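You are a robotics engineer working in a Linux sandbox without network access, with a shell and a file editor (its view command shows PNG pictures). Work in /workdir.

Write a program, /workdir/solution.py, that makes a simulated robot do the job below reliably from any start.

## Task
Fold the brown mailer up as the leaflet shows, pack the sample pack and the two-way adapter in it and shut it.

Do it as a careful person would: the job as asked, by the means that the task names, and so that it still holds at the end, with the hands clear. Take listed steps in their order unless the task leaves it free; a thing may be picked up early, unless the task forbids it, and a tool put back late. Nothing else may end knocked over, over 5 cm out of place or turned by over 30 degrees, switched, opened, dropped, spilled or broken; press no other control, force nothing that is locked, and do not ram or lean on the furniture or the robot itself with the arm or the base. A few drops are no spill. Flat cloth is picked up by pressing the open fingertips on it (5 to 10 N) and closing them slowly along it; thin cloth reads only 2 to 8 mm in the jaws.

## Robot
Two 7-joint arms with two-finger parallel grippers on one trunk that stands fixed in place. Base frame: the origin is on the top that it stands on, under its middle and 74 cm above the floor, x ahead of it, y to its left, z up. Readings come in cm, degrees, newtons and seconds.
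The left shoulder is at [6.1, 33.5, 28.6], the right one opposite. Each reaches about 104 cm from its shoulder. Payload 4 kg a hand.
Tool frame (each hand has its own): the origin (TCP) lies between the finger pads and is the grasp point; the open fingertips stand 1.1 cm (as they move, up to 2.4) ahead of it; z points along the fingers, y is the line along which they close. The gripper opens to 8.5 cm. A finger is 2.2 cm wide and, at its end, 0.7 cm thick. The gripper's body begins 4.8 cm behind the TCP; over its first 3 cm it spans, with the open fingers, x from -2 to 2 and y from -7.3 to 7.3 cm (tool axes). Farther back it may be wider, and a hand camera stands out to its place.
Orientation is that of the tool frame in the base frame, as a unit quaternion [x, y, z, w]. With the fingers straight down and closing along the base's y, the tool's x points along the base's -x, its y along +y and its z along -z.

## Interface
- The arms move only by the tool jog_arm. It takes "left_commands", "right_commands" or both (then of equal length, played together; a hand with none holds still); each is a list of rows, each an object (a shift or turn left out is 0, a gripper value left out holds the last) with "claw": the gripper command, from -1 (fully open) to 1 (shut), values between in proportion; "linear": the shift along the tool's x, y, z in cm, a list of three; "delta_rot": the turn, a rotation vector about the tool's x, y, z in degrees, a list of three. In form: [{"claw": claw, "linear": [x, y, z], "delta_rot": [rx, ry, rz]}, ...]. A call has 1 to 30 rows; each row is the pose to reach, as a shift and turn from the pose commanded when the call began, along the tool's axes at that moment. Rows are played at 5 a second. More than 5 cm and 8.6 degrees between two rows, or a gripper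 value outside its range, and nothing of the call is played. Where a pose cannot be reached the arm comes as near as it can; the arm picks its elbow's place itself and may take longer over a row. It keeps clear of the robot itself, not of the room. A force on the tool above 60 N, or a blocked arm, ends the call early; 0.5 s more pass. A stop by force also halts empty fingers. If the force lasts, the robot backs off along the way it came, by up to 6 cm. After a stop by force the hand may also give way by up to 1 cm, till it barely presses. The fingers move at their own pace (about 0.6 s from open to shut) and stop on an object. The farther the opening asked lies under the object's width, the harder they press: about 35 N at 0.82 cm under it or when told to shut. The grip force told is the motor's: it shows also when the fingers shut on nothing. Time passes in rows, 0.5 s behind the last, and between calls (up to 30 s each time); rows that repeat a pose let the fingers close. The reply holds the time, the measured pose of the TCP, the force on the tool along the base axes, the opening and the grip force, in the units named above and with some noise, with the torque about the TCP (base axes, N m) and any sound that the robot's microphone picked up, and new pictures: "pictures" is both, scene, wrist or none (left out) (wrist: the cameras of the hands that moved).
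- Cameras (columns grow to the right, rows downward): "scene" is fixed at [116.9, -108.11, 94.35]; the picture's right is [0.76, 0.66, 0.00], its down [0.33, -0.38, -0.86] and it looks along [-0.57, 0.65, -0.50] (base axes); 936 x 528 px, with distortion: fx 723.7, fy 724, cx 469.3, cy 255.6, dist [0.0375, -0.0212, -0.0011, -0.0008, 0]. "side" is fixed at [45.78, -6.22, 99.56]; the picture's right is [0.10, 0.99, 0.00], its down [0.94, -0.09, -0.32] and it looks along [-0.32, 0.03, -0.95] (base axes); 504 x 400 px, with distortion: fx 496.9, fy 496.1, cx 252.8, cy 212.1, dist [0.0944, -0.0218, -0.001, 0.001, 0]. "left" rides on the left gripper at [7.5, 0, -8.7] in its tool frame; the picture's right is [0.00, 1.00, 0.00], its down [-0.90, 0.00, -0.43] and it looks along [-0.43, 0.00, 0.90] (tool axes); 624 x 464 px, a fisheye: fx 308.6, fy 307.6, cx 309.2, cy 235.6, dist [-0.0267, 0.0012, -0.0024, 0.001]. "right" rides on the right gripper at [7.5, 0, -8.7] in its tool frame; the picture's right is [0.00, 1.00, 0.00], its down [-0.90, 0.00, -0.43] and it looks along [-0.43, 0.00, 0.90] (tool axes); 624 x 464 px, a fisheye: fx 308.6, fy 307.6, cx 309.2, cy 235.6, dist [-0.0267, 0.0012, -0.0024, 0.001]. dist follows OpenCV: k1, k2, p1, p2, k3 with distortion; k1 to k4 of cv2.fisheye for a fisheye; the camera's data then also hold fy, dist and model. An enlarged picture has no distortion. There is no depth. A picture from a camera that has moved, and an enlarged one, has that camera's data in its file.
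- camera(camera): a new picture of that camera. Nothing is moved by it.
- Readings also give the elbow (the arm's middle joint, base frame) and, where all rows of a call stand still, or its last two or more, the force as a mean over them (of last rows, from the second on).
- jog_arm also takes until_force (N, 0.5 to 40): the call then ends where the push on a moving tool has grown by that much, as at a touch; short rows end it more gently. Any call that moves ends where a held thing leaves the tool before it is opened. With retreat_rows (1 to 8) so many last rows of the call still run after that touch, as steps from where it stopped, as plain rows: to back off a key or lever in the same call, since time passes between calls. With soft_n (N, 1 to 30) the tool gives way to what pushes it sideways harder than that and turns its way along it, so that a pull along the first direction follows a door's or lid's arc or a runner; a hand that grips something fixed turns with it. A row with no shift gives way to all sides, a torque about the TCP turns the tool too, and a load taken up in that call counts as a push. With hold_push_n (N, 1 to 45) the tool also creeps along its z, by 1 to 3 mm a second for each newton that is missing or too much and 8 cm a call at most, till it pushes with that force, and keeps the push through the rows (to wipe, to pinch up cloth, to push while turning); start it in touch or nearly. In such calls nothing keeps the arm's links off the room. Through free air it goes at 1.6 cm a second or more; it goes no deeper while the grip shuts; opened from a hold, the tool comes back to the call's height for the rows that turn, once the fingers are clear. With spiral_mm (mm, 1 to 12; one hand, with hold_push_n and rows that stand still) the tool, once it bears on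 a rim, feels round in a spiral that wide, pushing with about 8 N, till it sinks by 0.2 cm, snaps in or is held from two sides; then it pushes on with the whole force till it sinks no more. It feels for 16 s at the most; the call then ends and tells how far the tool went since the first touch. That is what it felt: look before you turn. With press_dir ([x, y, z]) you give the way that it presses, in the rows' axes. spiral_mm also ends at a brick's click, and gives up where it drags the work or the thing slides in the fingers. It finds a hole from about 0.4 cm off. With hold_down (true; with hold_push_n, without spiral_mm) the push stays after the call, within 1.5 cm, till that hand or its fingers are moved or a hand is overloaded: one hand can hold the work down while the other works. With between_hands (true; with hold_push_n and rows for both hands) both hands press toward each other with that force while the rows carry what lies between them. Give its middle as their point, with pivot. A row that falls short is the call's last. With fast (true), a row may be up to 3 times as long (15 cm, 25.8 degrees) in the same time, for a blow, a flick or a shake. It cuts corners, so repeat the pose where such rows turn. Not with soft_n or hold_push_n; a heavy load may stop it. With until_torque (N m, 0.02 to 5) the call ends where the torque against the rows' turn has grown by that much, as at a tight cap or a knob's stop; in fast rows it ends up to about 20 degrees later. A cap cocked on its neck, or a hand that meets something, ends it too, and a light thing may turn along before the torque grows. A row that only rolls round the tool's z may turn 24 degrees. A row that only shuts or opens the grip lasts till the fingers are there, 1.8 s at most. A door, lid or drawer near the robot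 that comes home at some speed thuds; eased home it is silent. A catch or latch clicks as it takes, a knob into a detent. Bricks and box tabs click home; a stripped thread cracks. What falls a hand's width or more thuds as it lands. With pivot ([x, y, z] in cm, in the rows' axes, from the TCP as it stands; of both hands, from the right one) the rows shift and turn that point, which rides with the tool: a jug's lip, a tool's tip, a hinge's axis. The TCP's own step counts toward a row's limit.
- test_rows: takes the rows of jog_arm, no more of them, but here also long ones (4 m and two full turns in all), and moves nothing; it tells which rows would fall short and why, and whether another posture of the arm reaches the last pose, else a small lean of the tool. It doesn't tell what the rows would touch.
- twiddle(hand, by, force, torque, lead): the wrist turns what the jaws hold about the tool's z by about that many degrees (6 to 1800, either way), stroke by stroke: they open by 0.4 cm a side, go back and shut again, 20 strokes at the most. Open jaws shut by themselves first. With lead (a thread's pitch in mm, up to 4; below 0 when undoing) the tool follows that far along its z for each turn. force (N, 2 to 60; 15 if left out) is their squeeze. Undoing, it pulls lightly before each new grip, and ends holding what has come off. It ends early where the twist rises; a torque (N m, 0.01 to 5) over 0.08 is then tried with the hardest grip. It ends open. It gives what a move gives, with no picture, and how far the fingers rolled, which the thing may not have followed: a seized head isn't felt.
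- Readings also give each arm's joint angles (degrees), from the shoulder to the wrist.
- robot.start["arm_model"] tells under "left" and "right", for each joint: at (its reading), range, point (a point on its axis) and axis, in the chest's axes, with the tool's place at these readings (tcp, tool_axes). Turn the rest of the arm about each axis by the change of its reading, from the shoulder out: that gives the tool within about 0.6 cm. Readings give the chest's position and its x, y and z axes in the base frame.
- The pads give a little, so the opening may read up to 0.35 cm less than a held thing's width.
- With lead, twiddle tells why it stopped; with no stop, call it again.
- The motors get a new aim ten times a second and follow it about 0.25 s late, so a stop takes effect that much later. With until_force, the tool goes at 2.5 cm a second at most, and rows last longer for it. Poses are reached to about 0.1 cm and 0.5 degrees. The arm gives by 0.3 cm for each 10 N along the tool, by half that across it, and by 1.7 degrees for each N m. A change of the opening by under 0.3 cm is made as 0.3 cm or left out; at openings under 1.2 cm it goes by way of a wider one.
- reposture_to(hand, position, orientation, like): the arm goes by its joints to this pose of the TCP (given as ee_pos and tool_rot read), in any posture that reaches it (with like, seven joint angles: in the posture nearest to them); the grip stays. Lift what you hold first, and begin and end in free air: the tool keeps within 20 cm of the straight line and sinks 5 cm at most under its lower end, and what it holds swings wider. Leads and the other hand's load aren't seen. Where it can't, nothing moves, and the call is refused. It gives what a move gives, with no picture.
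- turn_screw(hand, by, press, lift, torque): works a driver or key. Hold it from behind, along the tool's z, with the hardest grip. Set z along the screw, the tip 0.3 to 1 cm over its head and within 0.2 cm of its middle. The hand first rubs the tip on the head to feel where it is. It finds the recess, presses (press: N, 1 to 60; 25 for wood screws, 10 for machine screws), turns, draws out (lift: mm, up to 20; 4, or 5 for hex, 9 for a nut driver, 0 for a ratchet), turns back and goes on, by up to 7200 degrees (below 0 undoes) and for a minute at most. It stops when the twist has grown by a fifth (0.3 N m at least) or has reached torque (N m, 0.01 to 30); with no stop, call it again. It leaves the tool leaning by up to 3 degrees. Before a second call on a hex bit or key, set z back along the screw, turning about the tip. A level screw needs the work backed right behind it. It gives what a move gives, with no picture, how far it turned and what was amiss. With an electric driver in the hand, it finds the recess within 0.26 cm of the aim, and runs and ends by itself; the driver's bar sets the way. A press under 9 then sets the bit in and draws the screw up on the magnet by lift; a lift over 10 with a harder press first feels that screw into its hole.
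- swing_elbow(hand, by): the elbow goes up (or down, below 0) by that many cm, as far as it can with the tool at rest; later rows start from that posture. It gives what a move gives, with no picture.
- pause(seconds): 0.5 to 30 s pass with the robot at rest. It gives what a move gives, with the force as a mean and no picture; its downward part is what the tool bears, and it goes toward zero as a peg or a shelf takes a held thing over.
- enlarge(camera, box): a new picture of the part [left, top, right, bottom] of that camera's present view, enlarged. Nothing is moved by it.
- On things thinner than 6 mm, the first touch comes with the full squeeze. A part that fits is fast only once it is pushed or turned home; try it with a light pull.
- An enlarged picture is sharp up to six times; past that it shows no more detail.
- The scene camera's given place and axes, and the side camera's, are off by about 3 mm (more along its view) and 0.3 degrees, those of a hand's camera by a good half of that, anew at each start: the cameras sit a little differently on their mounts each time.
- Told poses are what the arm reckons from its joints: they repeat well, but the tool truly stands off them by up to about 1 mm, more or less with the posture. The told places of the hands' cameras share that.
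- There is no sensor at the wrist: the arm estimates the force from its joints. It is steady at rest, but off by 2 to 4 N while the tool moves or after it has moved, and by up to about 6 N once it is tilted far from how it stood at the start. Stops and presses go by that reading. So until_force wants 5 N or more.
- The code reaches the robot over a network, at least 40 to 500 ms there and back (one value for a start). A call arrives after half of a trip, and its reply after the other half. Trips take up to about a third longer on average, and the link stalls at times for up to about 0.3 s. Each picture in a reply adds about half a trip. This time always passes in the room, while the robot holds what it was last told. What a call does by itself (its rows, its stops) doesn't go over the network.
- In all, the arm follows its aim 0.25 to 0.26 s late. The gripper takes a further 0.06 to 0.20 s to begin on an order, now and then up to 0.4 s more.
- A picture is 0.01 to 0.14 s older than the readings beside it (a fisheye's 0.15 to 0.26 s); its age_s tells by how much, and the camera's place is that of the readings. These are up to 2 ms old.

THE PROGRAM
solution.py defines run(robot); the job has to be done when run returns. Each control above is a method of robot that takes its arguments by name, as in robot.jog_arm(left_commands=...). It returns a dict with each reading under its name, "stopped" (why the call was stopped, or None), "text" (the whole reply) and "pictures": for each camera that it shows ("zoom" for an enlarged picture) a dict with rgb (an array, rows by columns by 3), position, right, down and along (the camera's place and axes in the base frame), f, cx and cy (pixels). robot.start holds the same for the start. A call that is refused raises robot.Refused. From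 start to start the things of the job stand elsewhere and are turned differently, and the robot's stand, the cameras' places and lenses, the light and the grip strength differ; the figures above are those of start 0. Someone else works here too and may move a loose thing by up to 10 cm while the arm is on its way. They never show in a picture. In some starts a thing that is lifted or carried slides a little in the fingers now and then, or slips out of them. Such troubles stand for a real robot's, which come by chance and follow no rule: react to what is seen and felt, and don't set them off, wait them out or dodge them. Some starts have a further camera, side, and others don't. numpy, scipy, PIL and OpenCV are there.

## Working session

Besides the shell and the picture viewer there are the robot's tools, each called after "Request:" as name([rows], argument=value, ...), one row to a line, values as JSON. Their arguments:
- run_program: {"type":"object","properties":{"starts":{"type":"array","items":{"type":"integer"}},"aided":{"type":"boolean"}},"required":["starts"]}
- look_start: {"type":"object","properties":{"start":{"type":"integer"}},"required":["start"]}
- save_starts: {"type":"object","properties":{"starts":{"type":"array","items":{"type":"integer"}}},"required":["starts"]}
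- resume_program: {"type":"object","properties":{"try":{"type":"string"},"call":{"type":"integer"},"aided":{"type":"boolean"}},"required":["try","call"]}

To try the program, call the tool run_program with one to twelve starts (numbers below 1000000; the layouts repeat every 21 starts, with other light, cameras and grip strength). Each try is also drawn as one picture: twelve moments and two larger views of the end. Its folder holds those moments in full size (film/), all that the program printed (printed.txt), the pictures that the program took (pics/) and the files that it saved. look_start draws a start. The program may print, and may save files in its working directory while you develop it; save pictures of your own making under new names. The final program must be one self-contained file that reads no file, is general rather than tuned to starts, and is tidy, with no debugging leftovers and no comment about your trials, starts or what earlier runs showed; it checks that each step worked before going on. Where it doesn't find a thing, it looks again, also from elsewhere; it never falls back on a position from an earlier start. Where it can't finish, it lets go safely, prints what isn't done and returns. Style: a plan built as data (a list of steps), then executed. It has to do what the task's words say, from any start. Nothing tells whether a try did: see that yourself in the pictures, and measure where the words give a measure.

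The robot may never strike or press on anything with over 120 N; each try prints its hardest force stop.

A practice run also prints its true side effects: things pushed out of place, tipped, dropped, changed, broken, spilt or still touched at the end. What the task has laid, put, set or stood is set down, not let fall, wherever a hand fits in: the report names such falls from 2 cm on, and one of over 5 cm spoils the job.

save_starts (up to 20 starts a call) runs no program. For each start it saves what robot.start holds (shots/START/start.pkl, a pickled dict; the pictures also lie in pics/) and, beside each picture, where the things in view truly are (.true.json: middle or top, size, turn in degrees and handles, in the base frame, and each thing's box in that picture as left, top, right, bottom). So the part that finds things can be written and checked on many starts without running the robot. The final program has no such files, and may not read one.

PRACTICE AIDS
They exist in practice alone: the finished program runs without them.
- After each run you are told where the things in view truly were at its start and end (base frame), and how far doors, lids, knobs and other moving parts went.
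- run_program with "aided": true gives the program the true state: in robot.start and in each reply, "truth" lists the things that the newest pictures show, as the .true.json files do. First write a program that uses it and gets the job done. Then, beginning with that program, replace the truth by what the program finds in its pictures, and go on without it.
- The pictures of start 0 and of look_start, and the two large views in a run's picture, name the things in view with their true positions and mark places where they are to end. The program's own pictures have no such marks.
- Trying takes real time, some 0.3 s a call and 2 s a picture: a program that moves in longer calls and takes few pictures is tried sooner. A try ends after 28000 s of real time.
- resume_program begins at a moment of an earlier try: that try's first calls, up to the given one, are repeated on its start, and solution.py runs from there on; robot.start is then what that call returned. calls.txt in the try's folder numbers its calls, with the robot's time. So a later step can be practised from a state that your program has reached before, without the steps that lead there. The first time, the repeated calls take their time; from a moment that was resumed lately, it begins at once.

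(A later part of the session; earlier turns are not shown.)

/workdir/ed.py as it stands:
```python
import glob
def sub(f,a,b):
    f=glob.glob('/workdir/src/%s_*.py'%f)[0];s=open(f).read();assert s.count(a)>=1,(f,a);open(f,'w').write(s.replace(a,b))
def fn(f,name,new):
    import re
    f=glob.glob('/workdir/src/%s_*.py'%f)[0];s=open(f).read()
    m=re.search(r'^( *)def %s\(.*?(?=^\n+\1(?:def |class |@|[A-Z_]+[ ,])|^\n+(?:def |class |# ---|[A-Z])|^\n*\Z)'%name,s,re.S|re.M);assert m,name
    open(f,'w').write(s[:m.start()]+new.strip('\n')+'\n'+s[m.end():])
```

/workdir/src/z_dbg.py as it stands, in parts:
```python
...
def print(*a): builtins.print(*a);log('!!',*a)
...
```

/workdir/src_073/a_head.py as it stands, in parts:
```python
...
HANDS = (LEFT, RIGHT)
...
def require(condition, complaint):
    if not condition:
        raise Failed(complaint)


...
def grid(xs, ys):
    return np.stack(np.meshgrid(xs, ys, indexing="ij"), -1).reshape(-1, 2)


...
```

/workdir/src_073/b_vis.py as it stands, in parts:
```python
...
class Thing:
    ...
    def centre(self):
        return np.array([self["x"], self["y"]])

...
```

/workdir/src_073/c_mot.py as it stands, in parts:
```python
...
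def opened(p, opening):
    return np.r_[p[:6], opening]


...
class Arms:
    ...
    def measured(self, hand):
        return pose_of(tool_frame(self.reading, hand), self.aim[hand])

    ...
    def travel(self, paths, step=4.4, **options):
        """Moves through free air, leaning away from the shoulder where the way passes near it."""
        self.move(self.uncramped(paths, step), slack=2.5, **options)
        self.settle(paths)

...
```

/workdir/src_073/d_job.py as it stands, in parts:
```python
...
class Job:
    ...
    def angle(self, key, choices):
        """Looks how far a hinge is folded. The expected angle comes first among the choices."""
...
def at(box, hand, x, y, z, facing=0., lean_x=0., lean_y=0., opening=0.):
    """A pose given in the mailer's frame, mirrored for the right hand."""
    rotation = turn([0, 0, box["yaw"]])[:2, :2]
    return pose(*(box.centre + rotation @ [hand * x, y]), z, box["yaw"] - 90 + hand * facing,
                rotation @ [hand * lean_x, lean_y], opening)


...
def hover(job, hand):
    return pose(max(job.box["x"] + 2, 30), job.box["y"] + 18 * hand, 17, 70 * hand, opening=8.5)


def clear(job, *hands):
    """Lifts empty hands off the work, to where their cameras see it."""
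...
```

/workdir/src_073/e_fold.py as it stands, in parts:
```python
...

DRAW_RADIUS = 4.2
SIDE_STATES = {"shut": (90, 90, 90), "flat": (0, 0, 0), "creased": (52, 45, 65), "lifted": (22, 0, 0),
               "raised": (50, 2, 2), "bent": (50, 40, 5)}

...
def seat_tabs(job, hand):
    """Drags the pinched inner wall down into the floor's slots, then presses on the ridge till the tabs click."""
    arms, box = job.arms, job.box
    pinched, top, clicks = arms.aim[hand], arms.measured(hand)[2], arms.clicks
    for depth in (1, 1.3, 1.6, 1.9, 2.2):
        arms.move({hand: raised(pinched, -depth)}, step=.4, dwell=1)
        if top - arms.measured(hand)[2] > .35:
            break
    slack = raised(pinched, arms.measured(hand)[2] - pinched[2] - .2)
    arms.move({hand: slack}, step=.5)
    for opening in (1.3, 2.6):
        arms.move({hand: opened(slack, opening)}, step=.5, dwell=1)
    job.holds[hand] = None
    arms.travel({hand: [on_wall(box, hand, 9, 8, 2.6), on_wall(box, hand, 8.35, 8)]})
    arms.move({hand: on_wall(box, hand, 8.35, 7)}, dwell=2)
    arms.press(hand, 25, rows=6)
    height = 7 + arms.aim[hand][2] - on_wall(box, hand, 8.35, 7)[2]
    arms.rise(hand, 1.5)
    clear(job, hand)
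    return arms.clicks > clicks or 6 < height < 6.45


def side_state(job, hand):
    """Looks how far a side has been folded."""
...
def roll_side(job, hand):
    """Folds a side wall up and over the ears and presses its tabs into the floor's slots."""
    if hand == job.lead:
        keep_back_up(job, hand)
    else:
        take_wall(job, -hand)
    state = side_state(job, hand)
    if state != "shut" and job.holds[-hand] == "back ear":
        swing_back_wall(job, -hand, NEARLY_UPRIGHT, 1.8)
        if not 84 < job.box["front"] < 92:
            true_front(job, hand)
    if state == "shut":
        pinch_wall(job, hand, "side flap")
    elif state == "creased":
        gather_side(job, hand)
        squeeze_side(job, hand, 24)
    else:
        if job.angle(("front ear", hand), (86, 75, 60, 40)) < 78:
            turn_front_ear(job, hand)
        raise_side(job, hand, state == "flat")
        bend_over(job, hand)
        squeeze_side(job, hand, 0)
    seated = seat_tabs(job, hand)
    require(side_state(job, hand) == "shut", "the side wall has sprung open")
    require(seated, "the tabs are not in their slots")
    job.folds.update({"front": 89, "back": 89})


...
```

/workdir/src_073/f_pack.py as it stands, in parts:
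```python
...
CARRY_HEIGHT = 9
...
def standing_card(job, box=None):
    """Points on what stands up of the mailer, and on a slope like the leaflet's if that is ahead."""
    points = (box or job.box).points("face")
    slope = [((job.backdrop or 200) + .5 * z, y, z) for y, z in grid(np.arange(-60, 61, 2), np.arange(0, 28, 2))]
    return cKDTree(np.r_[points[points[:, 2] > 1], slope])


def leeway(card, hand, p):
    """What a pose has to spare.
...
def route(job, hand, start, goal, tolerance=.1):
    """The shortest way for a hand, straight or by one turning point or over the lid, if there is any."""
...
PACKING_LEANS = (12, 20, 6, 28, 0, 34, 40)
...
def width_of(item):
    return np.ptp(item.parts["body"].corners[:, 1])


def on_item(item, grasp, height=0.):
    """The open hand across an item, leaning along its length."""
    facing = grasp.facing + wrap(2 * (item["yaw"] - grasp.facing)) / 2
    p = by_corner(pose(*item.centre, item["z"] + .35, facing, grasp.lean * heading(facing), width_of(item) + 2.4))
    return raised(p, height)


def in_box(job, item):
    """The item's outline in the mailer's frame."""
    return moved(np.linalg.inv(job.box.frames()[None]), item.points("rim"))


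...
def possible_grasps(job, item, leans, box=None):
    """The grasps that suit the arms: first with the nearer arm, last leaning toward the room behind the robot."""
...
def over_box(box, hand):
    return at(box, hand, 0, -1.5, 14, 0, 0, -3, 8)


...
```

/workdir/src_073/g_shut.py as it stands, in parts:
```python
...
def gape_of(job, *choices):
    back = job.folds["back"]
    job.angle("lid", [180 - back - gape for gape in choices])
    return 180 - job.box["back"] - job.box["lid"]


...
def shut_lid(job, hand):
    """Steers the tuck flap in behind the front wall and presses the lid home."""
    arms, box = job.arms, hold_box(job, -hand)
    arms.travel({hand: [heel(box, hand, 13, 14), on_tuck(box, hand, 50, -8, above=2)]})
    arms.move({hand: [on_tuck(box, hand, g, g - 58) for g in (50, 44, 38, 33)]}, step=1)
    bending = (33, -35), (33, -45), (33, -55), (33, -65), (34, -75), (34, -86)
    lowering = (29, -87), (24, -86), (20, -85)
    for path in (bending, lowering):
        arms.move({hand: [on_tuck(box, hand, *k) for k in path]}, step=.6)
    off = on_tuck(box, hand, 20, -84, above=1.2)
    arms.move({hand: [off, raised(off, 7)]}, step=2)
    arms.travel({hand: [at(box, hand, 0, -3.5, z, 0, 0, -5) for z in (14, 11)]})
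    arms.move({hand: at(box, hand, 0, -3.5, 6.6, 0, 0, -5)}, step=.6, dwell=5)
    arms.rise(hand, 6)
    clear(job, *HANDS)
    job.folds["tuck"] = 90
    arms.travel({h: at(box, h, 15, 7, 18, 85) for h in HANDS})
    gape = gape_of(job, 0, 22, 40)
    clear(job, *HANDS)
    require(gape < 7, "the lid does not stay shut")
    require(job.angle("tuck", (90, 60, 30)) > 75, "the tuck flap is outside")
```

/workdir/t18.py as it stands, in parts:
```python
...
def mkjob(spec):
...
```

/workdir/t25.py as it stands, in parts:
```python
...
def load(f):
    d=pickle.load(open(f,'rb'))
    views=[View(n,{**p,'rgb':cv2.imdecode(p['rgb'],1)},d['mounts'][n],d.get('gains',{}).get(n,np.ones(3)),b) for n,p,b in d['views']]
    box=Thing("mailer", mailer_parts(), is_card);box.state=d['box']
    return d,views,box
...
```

```bash
cd /workdir; sed -n 1,330p src/e_fold.py; cat t18.py; cat x8.py; cat sm.py; cat cl.py
```

```text
# ---------------------------------------------------------------- folding the walls and ears

# The side walls roll in only if the front and back walls lean neither inward nor far outward.
NEARLY_UPRIGHT = 88.5


class Flap:
    """Fingertip poses against a flap that lies `length` long in the direction `outward` from its hinge."""

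    def __init__(self, box, hand, hinge, outward, length, twist=0.):
        self.box, self.hand, self.length, self.twist = box, hand, length, twist
        self.hinge, self.outward = np.array(hinge), np.array(outward)
        self.half_tip = abs(self.outward @ turn([0, 0, twist])[:2, :2]) @ [.75, 1.1]

    def twisted(self, twist):
        return Flap(self.box, self.hand, self.hinge, self.outward, self.length, twist)

    def push(self, force):
        """How hard a fingertip that feels this force pushes toward the hinge."""
        return (force @ turn([0, 0, self.box["yaw"]]))[:2] @ (self.outward * [self.hand, 1])

    def beside(self, distance, z):
        spot = self.hinge + self.outward * (distance + self.half_tip)
        return within_reach(self.box, self.hand, *spot, z, self.twist)

    def on_edge(self, angle, radius):
        return self.beside(radius * cos(angle), radius * sin(angle) - .05)

    def on_face(self, angle):
        if angle < 90:
            return self.beside((self.length - .25 * cos(angle)) * cos(angle) + .15 * sin(angle),
                               max(self.length * sin(angle) - 1.15, .1))
        radius = self.length - 1.3
        return self.beside(radius * cos(angle) + .15 * sin(angle), .15 + radius * sin(angle) - .15 * cos(angle))


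def catch_edge(job, flap, force):
    """Presses a fingertip against a flat flap's edge. Returns how far from the hinge it aims, unless it rides up."""
    arms, hand, length = job.arms, flap.hand, flap.length
    arms.move({hand: [flap.beside(length + .8, 1), flap.beside(length + .8, -.2)]}, step=.5, dwell=2)
    ground = arms.measured(hand)[2] - arms.aim[hand][2]
    for radius in length - np.arange(.25, 1.2, .15):
        arms.move({hand: flap.beside(radius, -.2)}, step=.5, dwell=1)
        if arms.measured(hand)[2] - arms.aim[hand][2] > ground + .12:
            break
        if flap.push(arms.force(hand)) > force:
            return radius
    arms.move({hand: flap.beside(radius, 1)})
    return None


def lift_flap(job, flap, force, twists):
    """Lifts a flat flap by its edge, with the first twist of the fingertip that bites."""
    arms, hand, length = job.arms, flap.hand, flap.length
    arms.travel({hand: [flap.twisted(twists[0]).beside(length + .8, z) for z in (10, 1)]})
    for flap in map(flap.twisted, twists):
        radius = catch_edge(job, flap, force)
        if radius:
            break
    require(radius, "the fingertip does not catch the flap's edge")
    arms.move({hand: [flap.on_edge(a, radius) for a in (1, 2, 4, 6, 9, 12, 15, 18, 21, 24, 28, 32, 36, 40, 45, 50)]})
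    arms.travel({hand: [flap.on_edge(38, radius), flap.on_edge(26, radius),
                        flap.beside(length + .8, length * sin(24)), flap.beside(length + .8, .6)]})


def crease_flap(job, flap, peak):
    """Pushes a lifted flap far over, so that it springs back to about upright."""
    arms, hand = job.arms, flap.hand
    angles = (18, 26, 34, 42, 50, 60, 70, 80, 90, 100, 110, 120, 128, 135, 142, peak)
    arms.move({hand: [flap.on_face(a) for a in angles]})
    arms.wait(4)
    arms.travel({hand: [flap.on_face(a) for a in (135, 120, 105, 90, 75)] + [raised(flap.on_face(65), 5)]})
    clear(job, hand)


def front_flap(box, hand, x):
    return Flap(box, hand, (x, -5.9), (0, -1), WALL)


def front_grip(job):
    """The hand and the place along the front wall where a fingertip can get at its edge, if any."""
    options = []
    for hand in HANDS:
        for x in (3.5, 4.5, 5.5, 6.5):
            table_left = job.edge - at(job.box, hand, x, -12.2, 0)[0]
            if not -1.5 < table_left < 1.4:
                strain = cramp(hand, at(job.box, hand, x, -1, 2)) + cramp(-hand, at(job.box, -hand, 5, 2, 0)) * 1.5
                options.append((strain + 5 * x + 10 * (table_left < 2), hand, x))
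    return min(options)[1:] if options else None


def push_blank_back(job):
    """Slides the flat blank away from the table's edge by the edges of its side flaps."""
    def both(y, z):
        return {h: within_reach(job.box, h, 18, y, z) for h in HANDS}
    job.arms.travel(both(-8.5, 8))
    job.arms.travel(both(-8.5, 1))
    job.arms.move(both(-8.5, -.1), step=.5)
    job.arms.move(both(-3.2, -.1), step=.6)
    job.arms.move(both(-4.5, 1))
    clear(job, *HANDS)


def raise_front(job):
    job.look()
    if not job.folds.get("front") and not front_grip(job):
        push_blank_back(job)
        job.look()
    hand, x = front_grip(job) or (LEFT, 3.5)
    hold_floor(job, -hand, 8.5 - x, 2, 10)
    if job.folds.get("front", 0) < 15:
        lift_flap(job, front_flap(job.box, hand, x), 11, (0, 5, -5))
    for peak in (159, 163):
        flap = front_flap(job.box, hand, x)
        if job.arms.aim[hand][2] > 5:
            job.arms.travel({hand: [flap.beside(WALL + 1, 10), flap.beside(WALL + 1, .6)]})
        crease_flap(job, flap, peak)
        angle = job.angle("front", (88, 100, 75, 60, 45, 30, 15, 0))
        if not 15 < angle < 85.5:
            break
    require(angle > 80, "the front wall does not stand")
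    clear(job, -hand)


BLANK_BLOCKS = ((22.8, -6.1, 6.1), (14.4, -7, 12), (13.6, 12, 21.5), (10.5, 12, 22.6), (7.8, 12, 29.35))
FINGER_BLOCKS = ((29.5, -1, 3.5), (17.5, 7, 10.5))


def room_around(points, places, blocks=BLANK_BLOCKS):
    """For each place (x, y, yaw) of the blank with its front wall up, how far the points stay from it.

    Each block is half a width in the mailer's x, and a range of its y.
    """
    offsets = points[None, :, :2] - places[:, None, :2]
    c, s = cos(places[:, 2:]), sin(places[:, 2:])
    x, y = abs(offsets[..., 0] * c + offsets[..., 1] * s), offsets[..., 1] * c - offsets[..., 0] * s
    return np.min([np.hypot(np.maximum(x - half, 0), np.maximum(np.maximum(near - y, y - far), 0))
                   for half, near, far in blocks], axis=(0, 2))


def work_route(job, names):
    """Where to fold the rest and the way there past these items, as places (x, y, yaw).

    The lid has to come out from under the robot's mast, the floor has to stay on the table.
    """
    start = job.box.place
    farthest = min(job.edge - 2, 35)
    goals = np.array([(x, y, yaw) for x in farthest - np.arange(4) for y in np.arange(-18, 19)
                      for yaw in np.arange(66, 115, 3)], float)
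    bases = np.array([(0, 0), shoulder(LEFT)[:2], shoulder(RIGHT)[:2]])
    room = room_around(bases, goals)
    cost = 50 * np.maximum(5 - room, 0) + 8 * np.maximum(5.5 - room, 0)
    cost += 5 * np.maximum(goals[:, 0] + 5 * abs(cos(goals[:, 2])) + 1.5 - job.edge, 0)
    cost += .1 * abs(goals[:, 1]) + .005 * (goals[:, 2] - 90) ** 2 + .3 * (farthest - goals[:, 0])
    outlines = [job.items[name].points("rim")[::5] for name in names]
    for outline in outlines:
        cost += 4 * np.maximum(1.2 - room_around(outline, goals, FINGER_BLOCKS), 0)
    for hand in HANDS:
        ear = goals[:, :2] + hand * 14 * heading(goals[:, 2]).T + 9 * heading(goals[:, 2] + 90).T
        cost += .15 * np.maximum(26 - np.linalg.norm(ear - shoulder(hand)[:2], axis=1), 0) ** 2
    goals, cost = goals[np.argsort(cost)[:400]], np.sort(cost)[:400]
    rearmost = min(job.box.points("rim")[:, 0].min(), 0)
    best = None
    for ahead in ((.5, .5, .5), (.2, .9, .5), (.25, .5, .9), (.3, .9, .9), (.7, .3, .3), (.7, .8, .2), (.7, .2, .8)):
        vias = start + (goals - start) * ahead
        track = np.concatenate([np.linspace(start + 0 * vias, vias, 6)[1:], np.linspace(vias, goals, 6)[1:]])
        behind = (track[..., 0] - 29.35 * sin(track[..., 2]) - 6.5 * abs(cos(track[..., 2]))).min(0)
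        total = cost + 3 * np.maximum(rearmost - behind, 0) + .02 * np.ptp(ahead)
        for outline in outlines:
            total += 4 * np.maximum(1.5 - room_around(outline, track.reshape(-1, 3)).reshape(10, -1).min(0), 0)
        i = total.argmin()
        if best is None or total[i] < best[0]:
            best = total[i], [start, vias[i], goals[i]]
    return best[1]


def rolling_place(job, place):
    """Where the side walls are rolled in, if the ears are folded at this place."""
    return np.array(place if abs(place[1]) < 4.5 else (min(job.edge - 2.5, 35), 0, 90))


def room_for_work(job, points, route):
    """How far the points stay from the blank on its route and from the fingers that work round it."""
    places = np.array(route + [rolling_place(job, route[-1])])
    track = np.linspace(places[:-1], places[1:], 6).reshape(-1, 3)
    return min(room_around(points, track).min(), room_around(points, places[-2:], FINGER_BLOCKS).min())


def carry_blank(job):
    """Slides the blank by its front wall to where both hands can work on it."""
    job.look()
    places = [job.box.at(*place) for place in work_route(job, job.found)]
    lean = 90 - job.box["front"]

    def grip(box, hand, facing, height=3., opening=0.):
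        return at(box, hand, 5, -5.9 - height * sin(lean), .15 + height * cos(lean), facing, 0, -lean, opening)

    def strain(option):
        poses = [grip(box, *option) for box in places]
        twist = max(abs(winding(option[0], p)) for p in poses)
        return max(cramp(option[0], p) for p in poses) + 3 * max(twist - 150, 0)

    hand, facing = min([(h, f) for h in HANDS for f in (90, -90)], key=lambda o: strain(o) + 8 * (o[1] < 0))
    job.arms.travel({-hand: shifted(hover(job, -hand), [0, -hand * 8, 4])})
    job.arms.travel({hand: grip(job.box, hand, facing, 11, 4)})
    require(np.linalg.norm(job.look().centre - places[0].centre) < 1, "the mailer has moved")
    job.arms.travel({hand: grip(job.box, hand, facing, 3, 4)})
    pinch(job, hand, grip(job.box, hand, facing), .3, "front wall")
    job.arms.move({hand: [grip(box, hand, facing) for box in places[1:]]}, step=1.5, holding=True)
    check_pinch(job, hand, .3)
    let_go(job, hand)
    job.box = places[-1]
    clear(job, *HANDS)
    box = job.look()
    require(np.linalg.norm(box.centre - places[-1].centre) < .8 and abs(box["yaw"] - places[-1]["yaw"]) < 2.5,
            "the mailer is not at its work place")
    job.lead = LEFT if box["y"] < -4 else RIGHT


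def turn_front_ear(job, hand):
    """Pushes a front ear far round, so that it springs back to about square."""
    arms, box = job.arms, job.box

    def on_ear(angle, z=2.1):
        facing = np.clip(angle, 0, 90)
        off = .15 + .75 * abs(sin(angle - facing)) + 1.1 * abs(cos(angle - facing))
        return within_reach(box, hand, 9 + 3.7 * cos(angle) + off * sin(angle),
                            -6.2 + 3.7 * sin(angle) - off * cos(angle), z, facing)

    arms.travel({hand: [within_reach(box, hand, 12.2, -11.5, z) for z in (12, 2.1)]})
    arms.move({hand: [on_ear(a) for a in (-26, -13, 0, 13, 26, 39, 52, 65, 78, 91, 104, 117, 130, 138, 146)]})
    arms.wait(4)
    arms.travel({hand: [on_ear(a) for a in (125, 105, 85, 70)] + [on_ear(70, 10)]})
    clear(job, hand)
    require(job.angle(("front ear", hand), (86, 60, 40, 20, 0, -20)) > 50, "the front ear is not folded in")


def fold_front_ear(job, hand):
    hold_floor(job, -hand)
    turn_front_ear(job, hand)


def stand_back_ear(job, hand, side):
    """This hand stands up the back ear of that side of the mailer, which lies on the hand's own side."""
    flap = Flap(head_on(job.box), hand, (9, 8.6 * hand * side), (1, 0), 5.4)
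    lift_flap(job, flap, 8.5, (-6, 4, -15, -30))
    crease_flap(job, flap, 149)
    require(job.angle(("back ear", side), (86, 60, 40, 20, 0)) > 65, "the back ear does not stand")


def fold_back_ear(job, hand):
    if job.folds.get(("back ear", hand), 0) <= 65:
        hold_floor(job, -hand)
        stand_back_ear(job, hand, hand)


def raise_handle(job, hand):
    """Stands a back ear up as a handle, if the blank has to be turned round."""
    if job.backdrop:
        hold_floor(job, -hand, 5.5, -16)
        stand_back_ear(job, hand, -hand)
        clear(job, -hand)


def turn_round(job, hand):
    """Turns a blank by its handle until the lid points to the robot. The handle passes on the far side."""
    if not job.backdrop or abs(job.look()["yaw"] - 90) < 15:
        return
    arms, box = job.arms, job.box
    sweep = -hand * (hand * (box["yaw"] - 90) % 360)
    hub, end = np.array([job.backdrop - 27.5, -2 * hand]), box.at(job.backdrop - 18.5, -4 * hand, box["yaw"] + sweep)
    places = [box] + [box.at(*(hub - 5 * heading(yaw + 90)), yaw)
                      for yaw in box["yaw"] + sweep * np.linspace(0, 1, 13)[1:-2]] + [end]
    grips = np.array([at(place, -hand, 9.15, 8.6, 2.4) for place in places])
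    grips[:, 3] -= 180 * round(np.mean([winding(hand, p) for p in grips]) / 180)
    arms.travel({-hand: pose(32, -36 * hand, 20, -70 * hand, opening=8.5)})
    arms.travel({hand: opened(raised(grips[0], 9), 4)})
    require(np.linalg.norm(job.look().centre - box.centre) < 1, "the mailer has moved")
    arms.travel({hand: opened(grips[0], 4)})
    pinch(job, hand, grips[0], .3, "handle")
    try:
        arms.move({hand: list(grips)}, step=1.5, holding=True)
    finally:
        job.box = places[abs(grips[:, 3] - arms.aim[hand][3]).argmin()]
        job.box = job.box.varied({"yaw": wrap(job.box["yaw"] - 90) + 90})
    let_go(job, hand)
    clear(job, *HANDS)
    require(abs(job.look()["yaw"] - 90) < 15, "the mailer has not turned with the hand")


def true_front(job, hand):
    """Sets the front wall just short of upright, where the side walls roll in past its ears."""
    if job.holds[-hand] != "back ear":
        hold_floor(job, -hand)
    for extra in (0, 2, 6, None):
        angle = job.angle("front", (86,))
        if 85.5 < angle < 90.5 or extra is None:
            break
        flap = front_flap(job.box, hand, 5)
        if angle < 88:
            start, end = flap.beside(3.5, 4.5), flap.on_face(88 + extra)
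        else:
            start, end = flap.beside(-4.5, 4.5), flap.beside(-2.35 + WALL * cos(88 - extra), 4.5)
        job.arms.travel({hand: [raised(start, 7), start]})
        job.arms.move({hand: end}, step=.6, dwell=2)
        job.arms.travel({hand: start})
        clear(job, hand)
    require(83.5 < angle < 92.5, "the front wall does not stay upright")


def on_back_ear(box, hand, angle, slant, opening=0., away=0.):
    """The pinch on a back ear when the back wall is raised by `angle`."""
    p = at(box, hand, 9.05, 5.9 + 3.6 * cos(angle) - 3.1 * sin(angle), .15 + 3.6 * sin(angle) + 3.1 * cos(angle),
           0, 0, 90 - angle - slant, opening)
    return withdrawn(p, away - 1.6)


def take_back_ear(job, hand, start, end, slant):
    """Pinches a back ear so that the arm can swing the back wall from `start` to `end`."""
    arms, box = job.arms, job.box
    angles = np.linspace(start, end, 8)
    while slant + end < 155 and max(cramp(hand, on_back_ear(box, hand, a, slant)) for a in angles) > 0:
        slant += 2
    above = on_back_ear(box, hand, start, slant, 3.5, 8)
    arms.travel({hand: [raised(above, 2), above]})
    arms.move({hand: on_back_ear(box, hand, start, slant, 3.5)})
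    pinch(job, hand, on_back_ear(box, hand, start, slant), .3, "back ear")


import sys,glob,pickle,numpy as np,types
exec(''.join(open(f).read() for f in sorted(glob.glob('/workdir/src/[a-y]_*.py'))))
def mkjob(spec):
    r,st=spec.split(':');n=r.split('.');d=glob.glob('/workdir/runs/%03d_start%s'%(int(n[0]),n[1]))[0]
    s=pickle.load(open(d+'/state%02d.pkl'%int(st),'rb'))
    job=Job.__new__(Job);job.box=Thing("mailer", mailer_parts(), is_card);job.box.state=s['box']
    job.items={"sample pack": Thing("sample pack", {"body": Part(rectangle(-4.5, 4.5, -2.5, 2.5), ITEM_TOP)}, is_blue),
            "adapter": Thing("adapter", {"body": Part(rectangle(-2.7, 2.7, -2, 2), ITEM_TOP)}, is_white)}
    for k,v in s['items'].items(): job.items[k].state=v
    for k in('edge','table_end','backdrop','lead','found','folds','holds'): setattr(job,k,s[k])
    return job
if __name__=='__main__':
    for spec in sys.argv[1:]:
        job=mkjob(spec)
        print(spec,'E',job.edge,{k:v.centre.round(1) for k,v in job.items.items()})
        for names in (job.found,set()):
            for e in (0,.7,-.7):
                job.edge+=e;print('  ',len(names),'%.1f'%job.edge,np.round(work_route(job,names),1).tolist());job.edge-=e
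def experiment(job,key):
    step=int(key.split(':')[1]);arms=job.arms
    if step==21:
        mv=Arms.move
        def move(a,paths,*k,**kw):
            r=mv(a,paths,*k,**kw)
            if kw.get('until_force'): log('M',r,{h:np.round(p,1).tolist() for h,p in paths.items()},{h:(a.measured(h).round(1).tolist(),a.force(h).round(0).tolist(),a.reading[HAND_NAME[h]+'_wrist_torque']) for h in paths},leeway(standing_card(job),list(paths)[0],list(paths.values())[0]).round(1))
            return r
        Arms.move=move
        pack(job,'adapter')
    elif step==16:
        job.holds={job.lead:None,-job.lead:'back ear'};job.folds.update({('outer',job.lead):90,('ridge',job.lead):90,('inner',job.lead):90})
        job.look();log(_changes());roll_side(job,job.lead)
import sys,glob,re
"""sm.py RUN.. : short summary; sm.py RUN s FROM [TO]: log of steps"""
a=sys.argv[1:]
def lines(n): n=n.split('.');f=glob.glob('runs/%03d_start%s'%(int(n[0]),n[1] if n[1:] else '*'))[0];return f,open(f+'/log.txt').read().split('\n')
clean=lambda l:re.sub(r' (fe|be|T|I|W|O)[LR][-+]\d+','',l).replace('<_angle','').replace('angle ','')
if len(a)>1 and a[1]=='s':
    st=-1
    for l in lines(a[0])[1]:
        if l.startswith('== '): st=int(l.split()[1])
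        if int(a[2])<=st<=int(a[-1]) and l: print(clean(l)[:200])
else:
  if not a: a=[sorted(glob.glob('runs/*'))[-1][5:8]]
  a=[d[5:8]+'.'+d[14:] for n in a for d in sorted(glob.glob('runs/%03d_*'%int(n)))]
  for n in a:
    f,L=lines(n);out=[];st=0;worst=(0,'');smin=(1,'');A=[];roll=[]
    for l in L:
        w=l.split()
        if l.startswith('== '): st=w[1]
        elif l.startswith(('!!','*','FAILED','DONE')): out.append(f'  [{st}] '+l[:210])
        elif l.startswith('E '): A.append('E'+w[1])
        elif l.startswith('A '): A.append(f"{w[1]}{float(w[2]):.0f}"+(f"({w[4]})" if w[4]!='None' and abs(float(w[2])-float(w[4]))>2.5 else ''))
        elif l.startswith('L '):
            smin=min(smin,(float(w[4][1:]),w[1]))
            if w[5]=='err': e=[float(x) for x in w[6].split(',')];worst=max(worst,(round((e[0]**2+e[1]**2)**.5,2),w[1]))
        elif l.startswith('I ') and 'None true' in l: A.append('lost:'+w[2]+w[1])
        if 'click' in l: A.append('CLICK'*l.count('click'))
    print(f[5:],'worst err',worst,'min support',smin);print('  '+' '.join(A).replace('CLICK','!'));print('\n'.join(out[:14]+out[14:][-2:]))
import sys
L=[l.split() for l in open('runs/%s/calls.txt'%sys.argv[1])][int(sys.argv[2])-1:int(sys.argv[3]) if sys.argv[3:] else None]
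out=[];last=None
for w in L:
    k=w[3][:3]
    if k!=last: out.append(f' {w[0]}@{float(w[1]):.0f}:')
    out.append(k[0]);last=k
print(''.join(out))
```

```bash
cd /workdir; grep -h "^P press" runs/07[0-9]_*/log.txt | head -50; ls runs | tail -20
```

```text
P press from 7.23 to 6.06 [-4.  2. 25.] clicks 2 lean [11. -0.]
P press from 7.23 to 6.07 [-2. -2. 25.] clicks 4 lean [12.  0.]
P press from 7.23 to 6.08 [-2.  6. 20.] clicks 2 lean [11.  0.]
P press from 7.23 to 6.08 [-4. -3. 24.] clicks 4 lean [11.  0.]
P press from 7.23 to 6.13 [-4.  2. 26.] clicks 2 lean [11. -0.]
P press from 7.23 to 6.07 [-2. -2. 26.] clicks 4 lean [11.  1.]
P press from 7.23 to 6.09 [-0.  5. 16.] clicks 2 lean [11. -0.]
P press from 7.23 to 6.04 [-3. -3. 26.] clicks 4 lean [12. -0.]
P press from 7.23 to 6.05 [-6.  3. 26.] clicks 2 lean [12.  0.]
P press from 7.23 to 6.03 [-2. -4. 24.] clicks 4 lean [12.  1.]
072_start2034
073_start3000
073_start3001
073_start3003
073_start3004
073_start3005
073_start3009
073_start3011
073_start3013
073_start3014
073_start3015
073_start3016
073_start3019
074_start3001
074_start3004
074_start3005
074_start3009
074_start3014
075_start3005
076_start3005
```

```bash
cd /workdir; cat > p80.py <<'EOF'
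from ed import *
sub('e','''    """Drags the pinched inner wall down into the floor's slots, then presses on the ridge till the tabs click."""
    arms, box = job.arms, job.box
    pinched, top, clicks = arms.aim[hand], arms.measured(hand)[2], arms.clicks
''','''    """Drags the pinched inner wall down into the floor's slots and presses on the ridge. Returns the ridge's height."""
    arms, box = job.arms, job.box
    pinched, top = arms.aim[hand], arms.measured(hand)[2]
''')
sub('e','''    return arms.clicks > clicks or 6 < height < 6.45
''','''    return height
''')
sub('e','''    state = side_state(job, hand)
    if state != "shut" and''','''    state, clicks = side_state(job, hand), job.arms.clicks
    if state != "shut" and''')
sub('e','''    seated = seat_tabs(job, hand)
    require(side_state(job, hand) == "shut", "the side wall has sprung open")
    require(seated, "the tabs are not in their slots")
''','''    height = seat_tabs(job, hand)
    require(side_state(job, hand) == "shut", "the side wall has sprung open")
    require(job.arms.clicks > clicks or abs(height - SEATED_RIDGE) < .22, "the tabs are not in their slots")
''')
sub('e','''DRAW_RADIUS = 4.2
''','''DRAW_RADIUS = 4.2
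SEATED_RIDGE = 5.82
''')
sub('g','''    gape = gape_of(job, 0, 22, 40)
    clear(job, *HANDS)
    require(gape < 7, "the lid does not stay shut")
    require(job.angle("tuck", (90, 60, 30)) > 75, "the tuck flap is outside")
''','''    gape = gape_of(job, 0, 22, 40)
    arms.travel({h: at(box, h, 14, -5, 18, 85, opening=8.5) for h in HANDS})
    require(gape < 7, "the lid does not stay shut")
    require(job.angle("tuck", (90, 60, 30)) > 75, "the tuck flap is outside")
''')
EOF
PYTHONPATH=. python3 p80.py; grep -n "click" runs/073_start3001/log.txt runs/073_start3009/log.txt | cut -c1-200; grep -h "click" runs/07[34]_*/log.txt | awk '{print $4}' | sort | uniq -c;  python3 sm.py 073.3001 s 16 19 | head -60
```

```text
     10 7.23
     10 seat_tabs<roll_sidegrep: runs/073_start3001/log.txt: No such file or directory
grep: runs/073_start3009/log.txt: No such file or directory
Traceback (most recent call last):
  File "/workdir/sm.py", line 8, in <module>
    for l in lines(a[0])[1]:
             ~~~~~^^^^^^
  File "/workdir/sm.py", line 4, in lines
    def lines(n): n=n.split('.');f=glob.glob('runs/%03d_start%s'%(int(n[0]),n[1] if n[1:] else '*'))[0];return f,open(f+'/log.txt').read().split('\n')
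                                                                                                                 ~~~~^^^^^^^^^^^^^^
FileNotFoundError: [Errno 2] No such file or directory: 'runs/073_start3001/log.txt'
```

```bash
cd /workdir; ls runs/*/state20.pkl | awk -F/ '{print $2}' | tr '\n' ' '; cat > t32.py <<'EOF'
import sys,time
sys.argv=sys.argv[:1]
from t18 import *
import t18
def sc_rim(job, box=None):
    box=box or job.box
    points = np.r_[box.points("face"), box.points("rim")]
    slope = [((job.backdrop or 200) + .5 * z, y, z) for y, z in grid(np.arange(-60, 61, 2), np.arange(0, 28, 2))]
    return cKDTree(np.r_[points[points[:, 2] > 1], slope])
sc_old=t18.standing_card
def plan(job,name,side):
    item=job.items[name];card=t18.standing_card(job)
    gs=t18.possible_grasps(job,item,PACKING_LEANS)
    for g in gs:
        goal=at(job.box, side, 5.5 - width_of(item) / 2, .3, CARRY_HEIGHT + 1, 0, 0,-np.clip(g.lean, 12, 28), width_of(item) - .9)
        lw=t18.leeway(card,g.hand,goal)
        if lw.min()<=0: continue
        above=on_item(item,g,CARRY_HEIGHT)
        r0=t18.route(job,g.hand,hover(job,g.hand),above)
        r=r0 and t18.route(job,g.hand,opened(above,goal[6]),goal)
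        if r:
            back=t18.route(job,g.hand,over_box(job.box,g.hand),hover(job,g.hand))
            return f"n{len(gs)} h{g.hand} f{g.facing:.0f} l{g.lean} lw{lw[0]:.1f} r{len(r0)}{len(r)}{back and len(back)}"
    return f'n{len(gs)} NONE'
seen=set()
for d in sorted(glob.glob('runs/0[5-7]*/state20.pkl'))[::-1]:
    n=d.split('/')[1];r,s=int(n[:3]),int(n[9:])
    if r<55 or s%21 in seen: continue
    seen.add(s%21)
    job=mkjob(f'{r}.{s}:20')
    for name,other in(('sample pack',None),('adapter','sample pack')):
        side=np.sign(in_box(job,job.items['sample pack'])[:,0].mean())*(-1 if other else 1)
        out=[]
        for f in(sc_old,sc_rim):
            t18.standing_card=f;out.append(plan(job,name,side))
        print(s%21,name[:3],job.items[name].centre.round(),'|'.join(out),flush=True)
EOF
timeout 550 python3 t32.py
```

```text
046_start107 046_start119 046_start122 049_start127 049_start130 049_start139 049_start141 052_start144 053_start117 053_start126 053_start131 053_start133 053_start134 053_start153 056_start212 056_start214 056_start219 056_start220 056_start221 056_start226 057_start211 057_start219 057_start224 057_start226 058_start227 058_start228 058_start321 058_start323 058_start325 058_start327 058_start330 058_start333 063_start1019 063_start1029 063_start1030 063_start1031 063_start1034 063_start1036 063_start1038 063_start1048 063_start1063 063_start1064 063_start1074 063_start1087 069_start2004 069_start2025 069_start2028 069_start2031 069_start2034 069_start2036 069_start2049 070_start2007 074_start3001 074_start3004 074_start3005 074_start3009 074_start3014 11 sam [ 20. -41.] n4 h-1 f-58 l20 lw1.1 r343|n4 h-1 f-58 l20 lw1.1 r343
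11 ada [23. 38.] n9 h1 f-67 l34 lw1.2 r343|n9 h1 f-67 l34 lw1.2 r343
6 sam [ 21. -32.] n9 h-1 f0 l20 lw1.2 r443|n9 h-1 f0 l20 lw1.2 r443
6 ada [23. 32.] n8 h1 f17 l20 lw1.2 r443|n8 h1 f17 l20 lw1.2 r443
2 sam [ 26. -25.] n5 h-1 f-74 l34 lw1.1 r343|n5 h-1 f-74 l34 lw1.1 r343
2 ada [26. 42.] n6 h1 f15 l12 lw0.8 r343|n6 h1 f15 l12 lw0.8 r343
1 sam [ 28. -36.] n8 h-1 f0 l12 lw0.9 r343|n8 h-1 f0 l12 lw0.9 r343
1 ada [16. 35.] n3 h1 f62 l34 lw1.2 r343|n3 h1 f62 l34 lw1.2 r343
19 sam [ 27. -36.] n7 h-1 f1 l12 lw0.9 r343|n7 h-1 f1 l12 lw0.9 r343
19 ada [32. 31.] n19 h1 f-77 l12 lw0.9 r333|n19 h1 f-77 l12 lw0.9 r333
12 sam [23. 41.] n4 h1 f-31 l20 lw1.1 r433|n4 h1 f-31 l20 lw1.1 r433
12 ada [ 23. -36.] n5 h-1 f0 l20 lw1.1 r433|n5 h-1 f0 l20 lw1.1 r433
20 sam [ 30. -34.] n9 h-1 f-0 l12 lw0.9 r333|n9 h-1 f-0 l12 lw0.9 r333
20 ada [17. 38.] n3 h1 f63 l28 lw1.2 r343|n3 h1 f63 l28 lw1.2 r343
18 sam [ 20. -36.] n5 h-1 f-0 l20 lw1.1 r443|n5 h-1 f-0 l20 lw1.1 r443
18 ada [20. 42.] n4 h1 f-2 l20 lw1.0 r443|n4 h1 f-2 l20 lw1.0 r443
15 sam [ 21. -40.] n4 h-1 f-47 l20 lw1.0 r443|n4 h-1 f-47 l20 lw1.0 r443
15 ada [25. 36.] n8 h1 f91 l28 lw1.2 r443|n8 h1 f91 l28 lw1.2 r443
9 sam [ 28. -36.] n5 h-1 f-84 l20 lw0.9 r343|n5 h-1 f-84 l20 lw0.9 r343
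9 ada [28. 36.] n8 h1 f-1 l12 lw0.8 r343|n8 h1 f-1 l12 lw0.8 r343
16 sam [ 21. -28.] n5 h-1 f-75 l40 lw1.1 r343|n5 h-1 f-75 l40 lw1.1 r343
16 ada [25. 29.] n15 h1 f20 l12 lw0.8 r343|n15 h1 f20 l12 lw0.8 r343
3 sam [ 24. -30.] n5 h-1 f92 l34 lw1.0 r443|n5 h-1 f-88 l40 lw1.0 r343
3 ada [20. 29.] n13 h1 f41 l28 lw1.0 r343|n13 h1 f41 l28 lw1.0 r343
14 sam [ 28. -33.] n14 h-1 f-31 l12 lw0.8 r343|n14 h-1 f-31 l12 lw0.8 r343
14 ada [28. 36.] n7 h1 f-3 l12 lw0.8 r343|n7 h1 f-3 l12 lw0.8 r343
13 sam [ 24. -32.] n11 h-1 f1 l20 lw1.0 r343|n11 h-1 f1 l20 lw1.0 r343
13 ada [13. 20.] n3 h1 f-99 l28 lw1.2 r443|n3 h1 f-99 l28 lw1.2 r453
7 sam [ 23. -31.] n5 h-1 f-66 l28 lw1.1 r343|n5 h-1 f-66 l28 lw1.1 r343
7 ada [35. 31.] n17 h1 f-35 l12 lw0.8 r333|n17 h1 f-35 l12 lw0.8 r333
5 sam [ 18. -33.] n10 h-1 f74 l40 lw1.2 r343|n10 h-1 f74 l40 lw1.2 r343
5 ada [24. 39.] n9 h1 f58 l20 lw1.0 r343|n9 h1 f58 l20 lw1.0 r343
0 sam [ 17. -34.] n10 h-1 f30 l28 lw1.2 r343|n10 h-1 f30 l28 lw1.2 r343
0 ada [23. 26.] n16 h1 f14 l20 lw1.0 r343|n16 h1 f14 l20 lw1.0 r343
10 sam [ 24. -37.] n4 h-1 f8 l20 lw1.1 r343|n4 h-1 f8 l20 lw1.1 r343
10 ada [22. 39.] n4 h1 f7 l20 lw1.1 r343|n4 h1 f7 l20 lw1.1 r343
8 sam [ 26. -30.] n7 h-1 f-68 l20 lw0.9 r343|n6 h-1 f-68 l20 lw0.9 r343
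8 ada [16. 24.] n10 h1 f-2 l28 lw1.1 r343|n10 h1 f-2 l28 lw1.1 r343
17 sam [ 32. -38.] n8 h-1 f0 l12 lw0.8 r333|n8 h-1 f0 l12 lw0.8 r333
17 ada [29. 34.] n9 h1 f-0 l12 lw0.8 r333|n9 h1 f-0 l12 lw0.8 r333
4 sam [ 29. -34.] n9 h-1 f0 l12 lw0.8 r333|n9 h-1 f0 l12 lw0.8 r333
4 ada [27. 45.] n10 h1 f97 l12 lw0.8 r343|n10 h1 f97 l12 lw0.8 r343
```

```bash
cd /workdir; python3 - <<'EOF'
import glob,json
seen={}
for f in sorted(glob.glob('shots/*/pics/*scene.true.json')+glob.glob('shots/*/*scene.true.json')):
    s=int(f.split('/')[1])%21
    if s in seen: continue
    t=json.load(open(f));t=t if isinstance(t,list) else t.get('things',t)
    seen[s]=' '.join(f"{x['name'][:8]}{[round(v) for v in x['centre'][:2]]}" for x in t if 'centre' in x and 'hinge' not in x and not x['name'].startswith('brown mailer '))
for s in sorted(seen): print(s,seen[s])
EOF
```

```text
0 brown ma[19, -5] sample p[17, -34] two-way [22, 26]
1 brown ma[23, 5] sample p[2, -20] two-way [17, 35]
2 brown ma[24, 11] sample p[26, -25] two-way [27, 42]
3 brown ma[18, -4] sample p[24, -30] two-way [21, 30]
4 brown ma[30, 7] sample p[4, -17] two-way [27, 44]
5 brown ma[23, 10] sample p[18, -33] two-way [24, 40]
6 brown ma[16, 6] sample p[1, -21] two-way [22, 32]
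7 brown ma[30, 3] sample p[23, -32] two-way [34, 32]
8 brown ma[23, -5] sample p[26, -30] two-way [16, 24]
9 brown ma[26, -1] sample p[18, -31] two-way [20, 26]
10 brown ma[20, 2] sample p[24, -37] two-way [21, 39]
11 brown ma[19, 8] sample p[20, -40] two-way [23, 39]
12 brown ma[10, 16] sample p[23, 41] two-way [19, -28] fuse car[58, 56] fuse car[58, 48] leaflet[52, 10] marker p[47, 50] fuse car[58, 41] grip car[58, -20]
13 brown ma[24, -4] sample p[1, -22] two-way [13, 21]
14 brown ma[21, -4] sample p[28, -33] two-way [7, 23]
15 brown ma[17, -12] sample p[21, -40] two-way [0, 24]
16 brown ma[18, -2] sample p[18, -30] two-way [24, 29]
17 brown ma[18, -5] sample p[27, -32] two-way [26, 24]
18 brown ma[14, 13] sample p[9, -15] two-way [-1, 47]
19 brown ma[21, 14] sample p[21, -23] two-way [31, 32]
```

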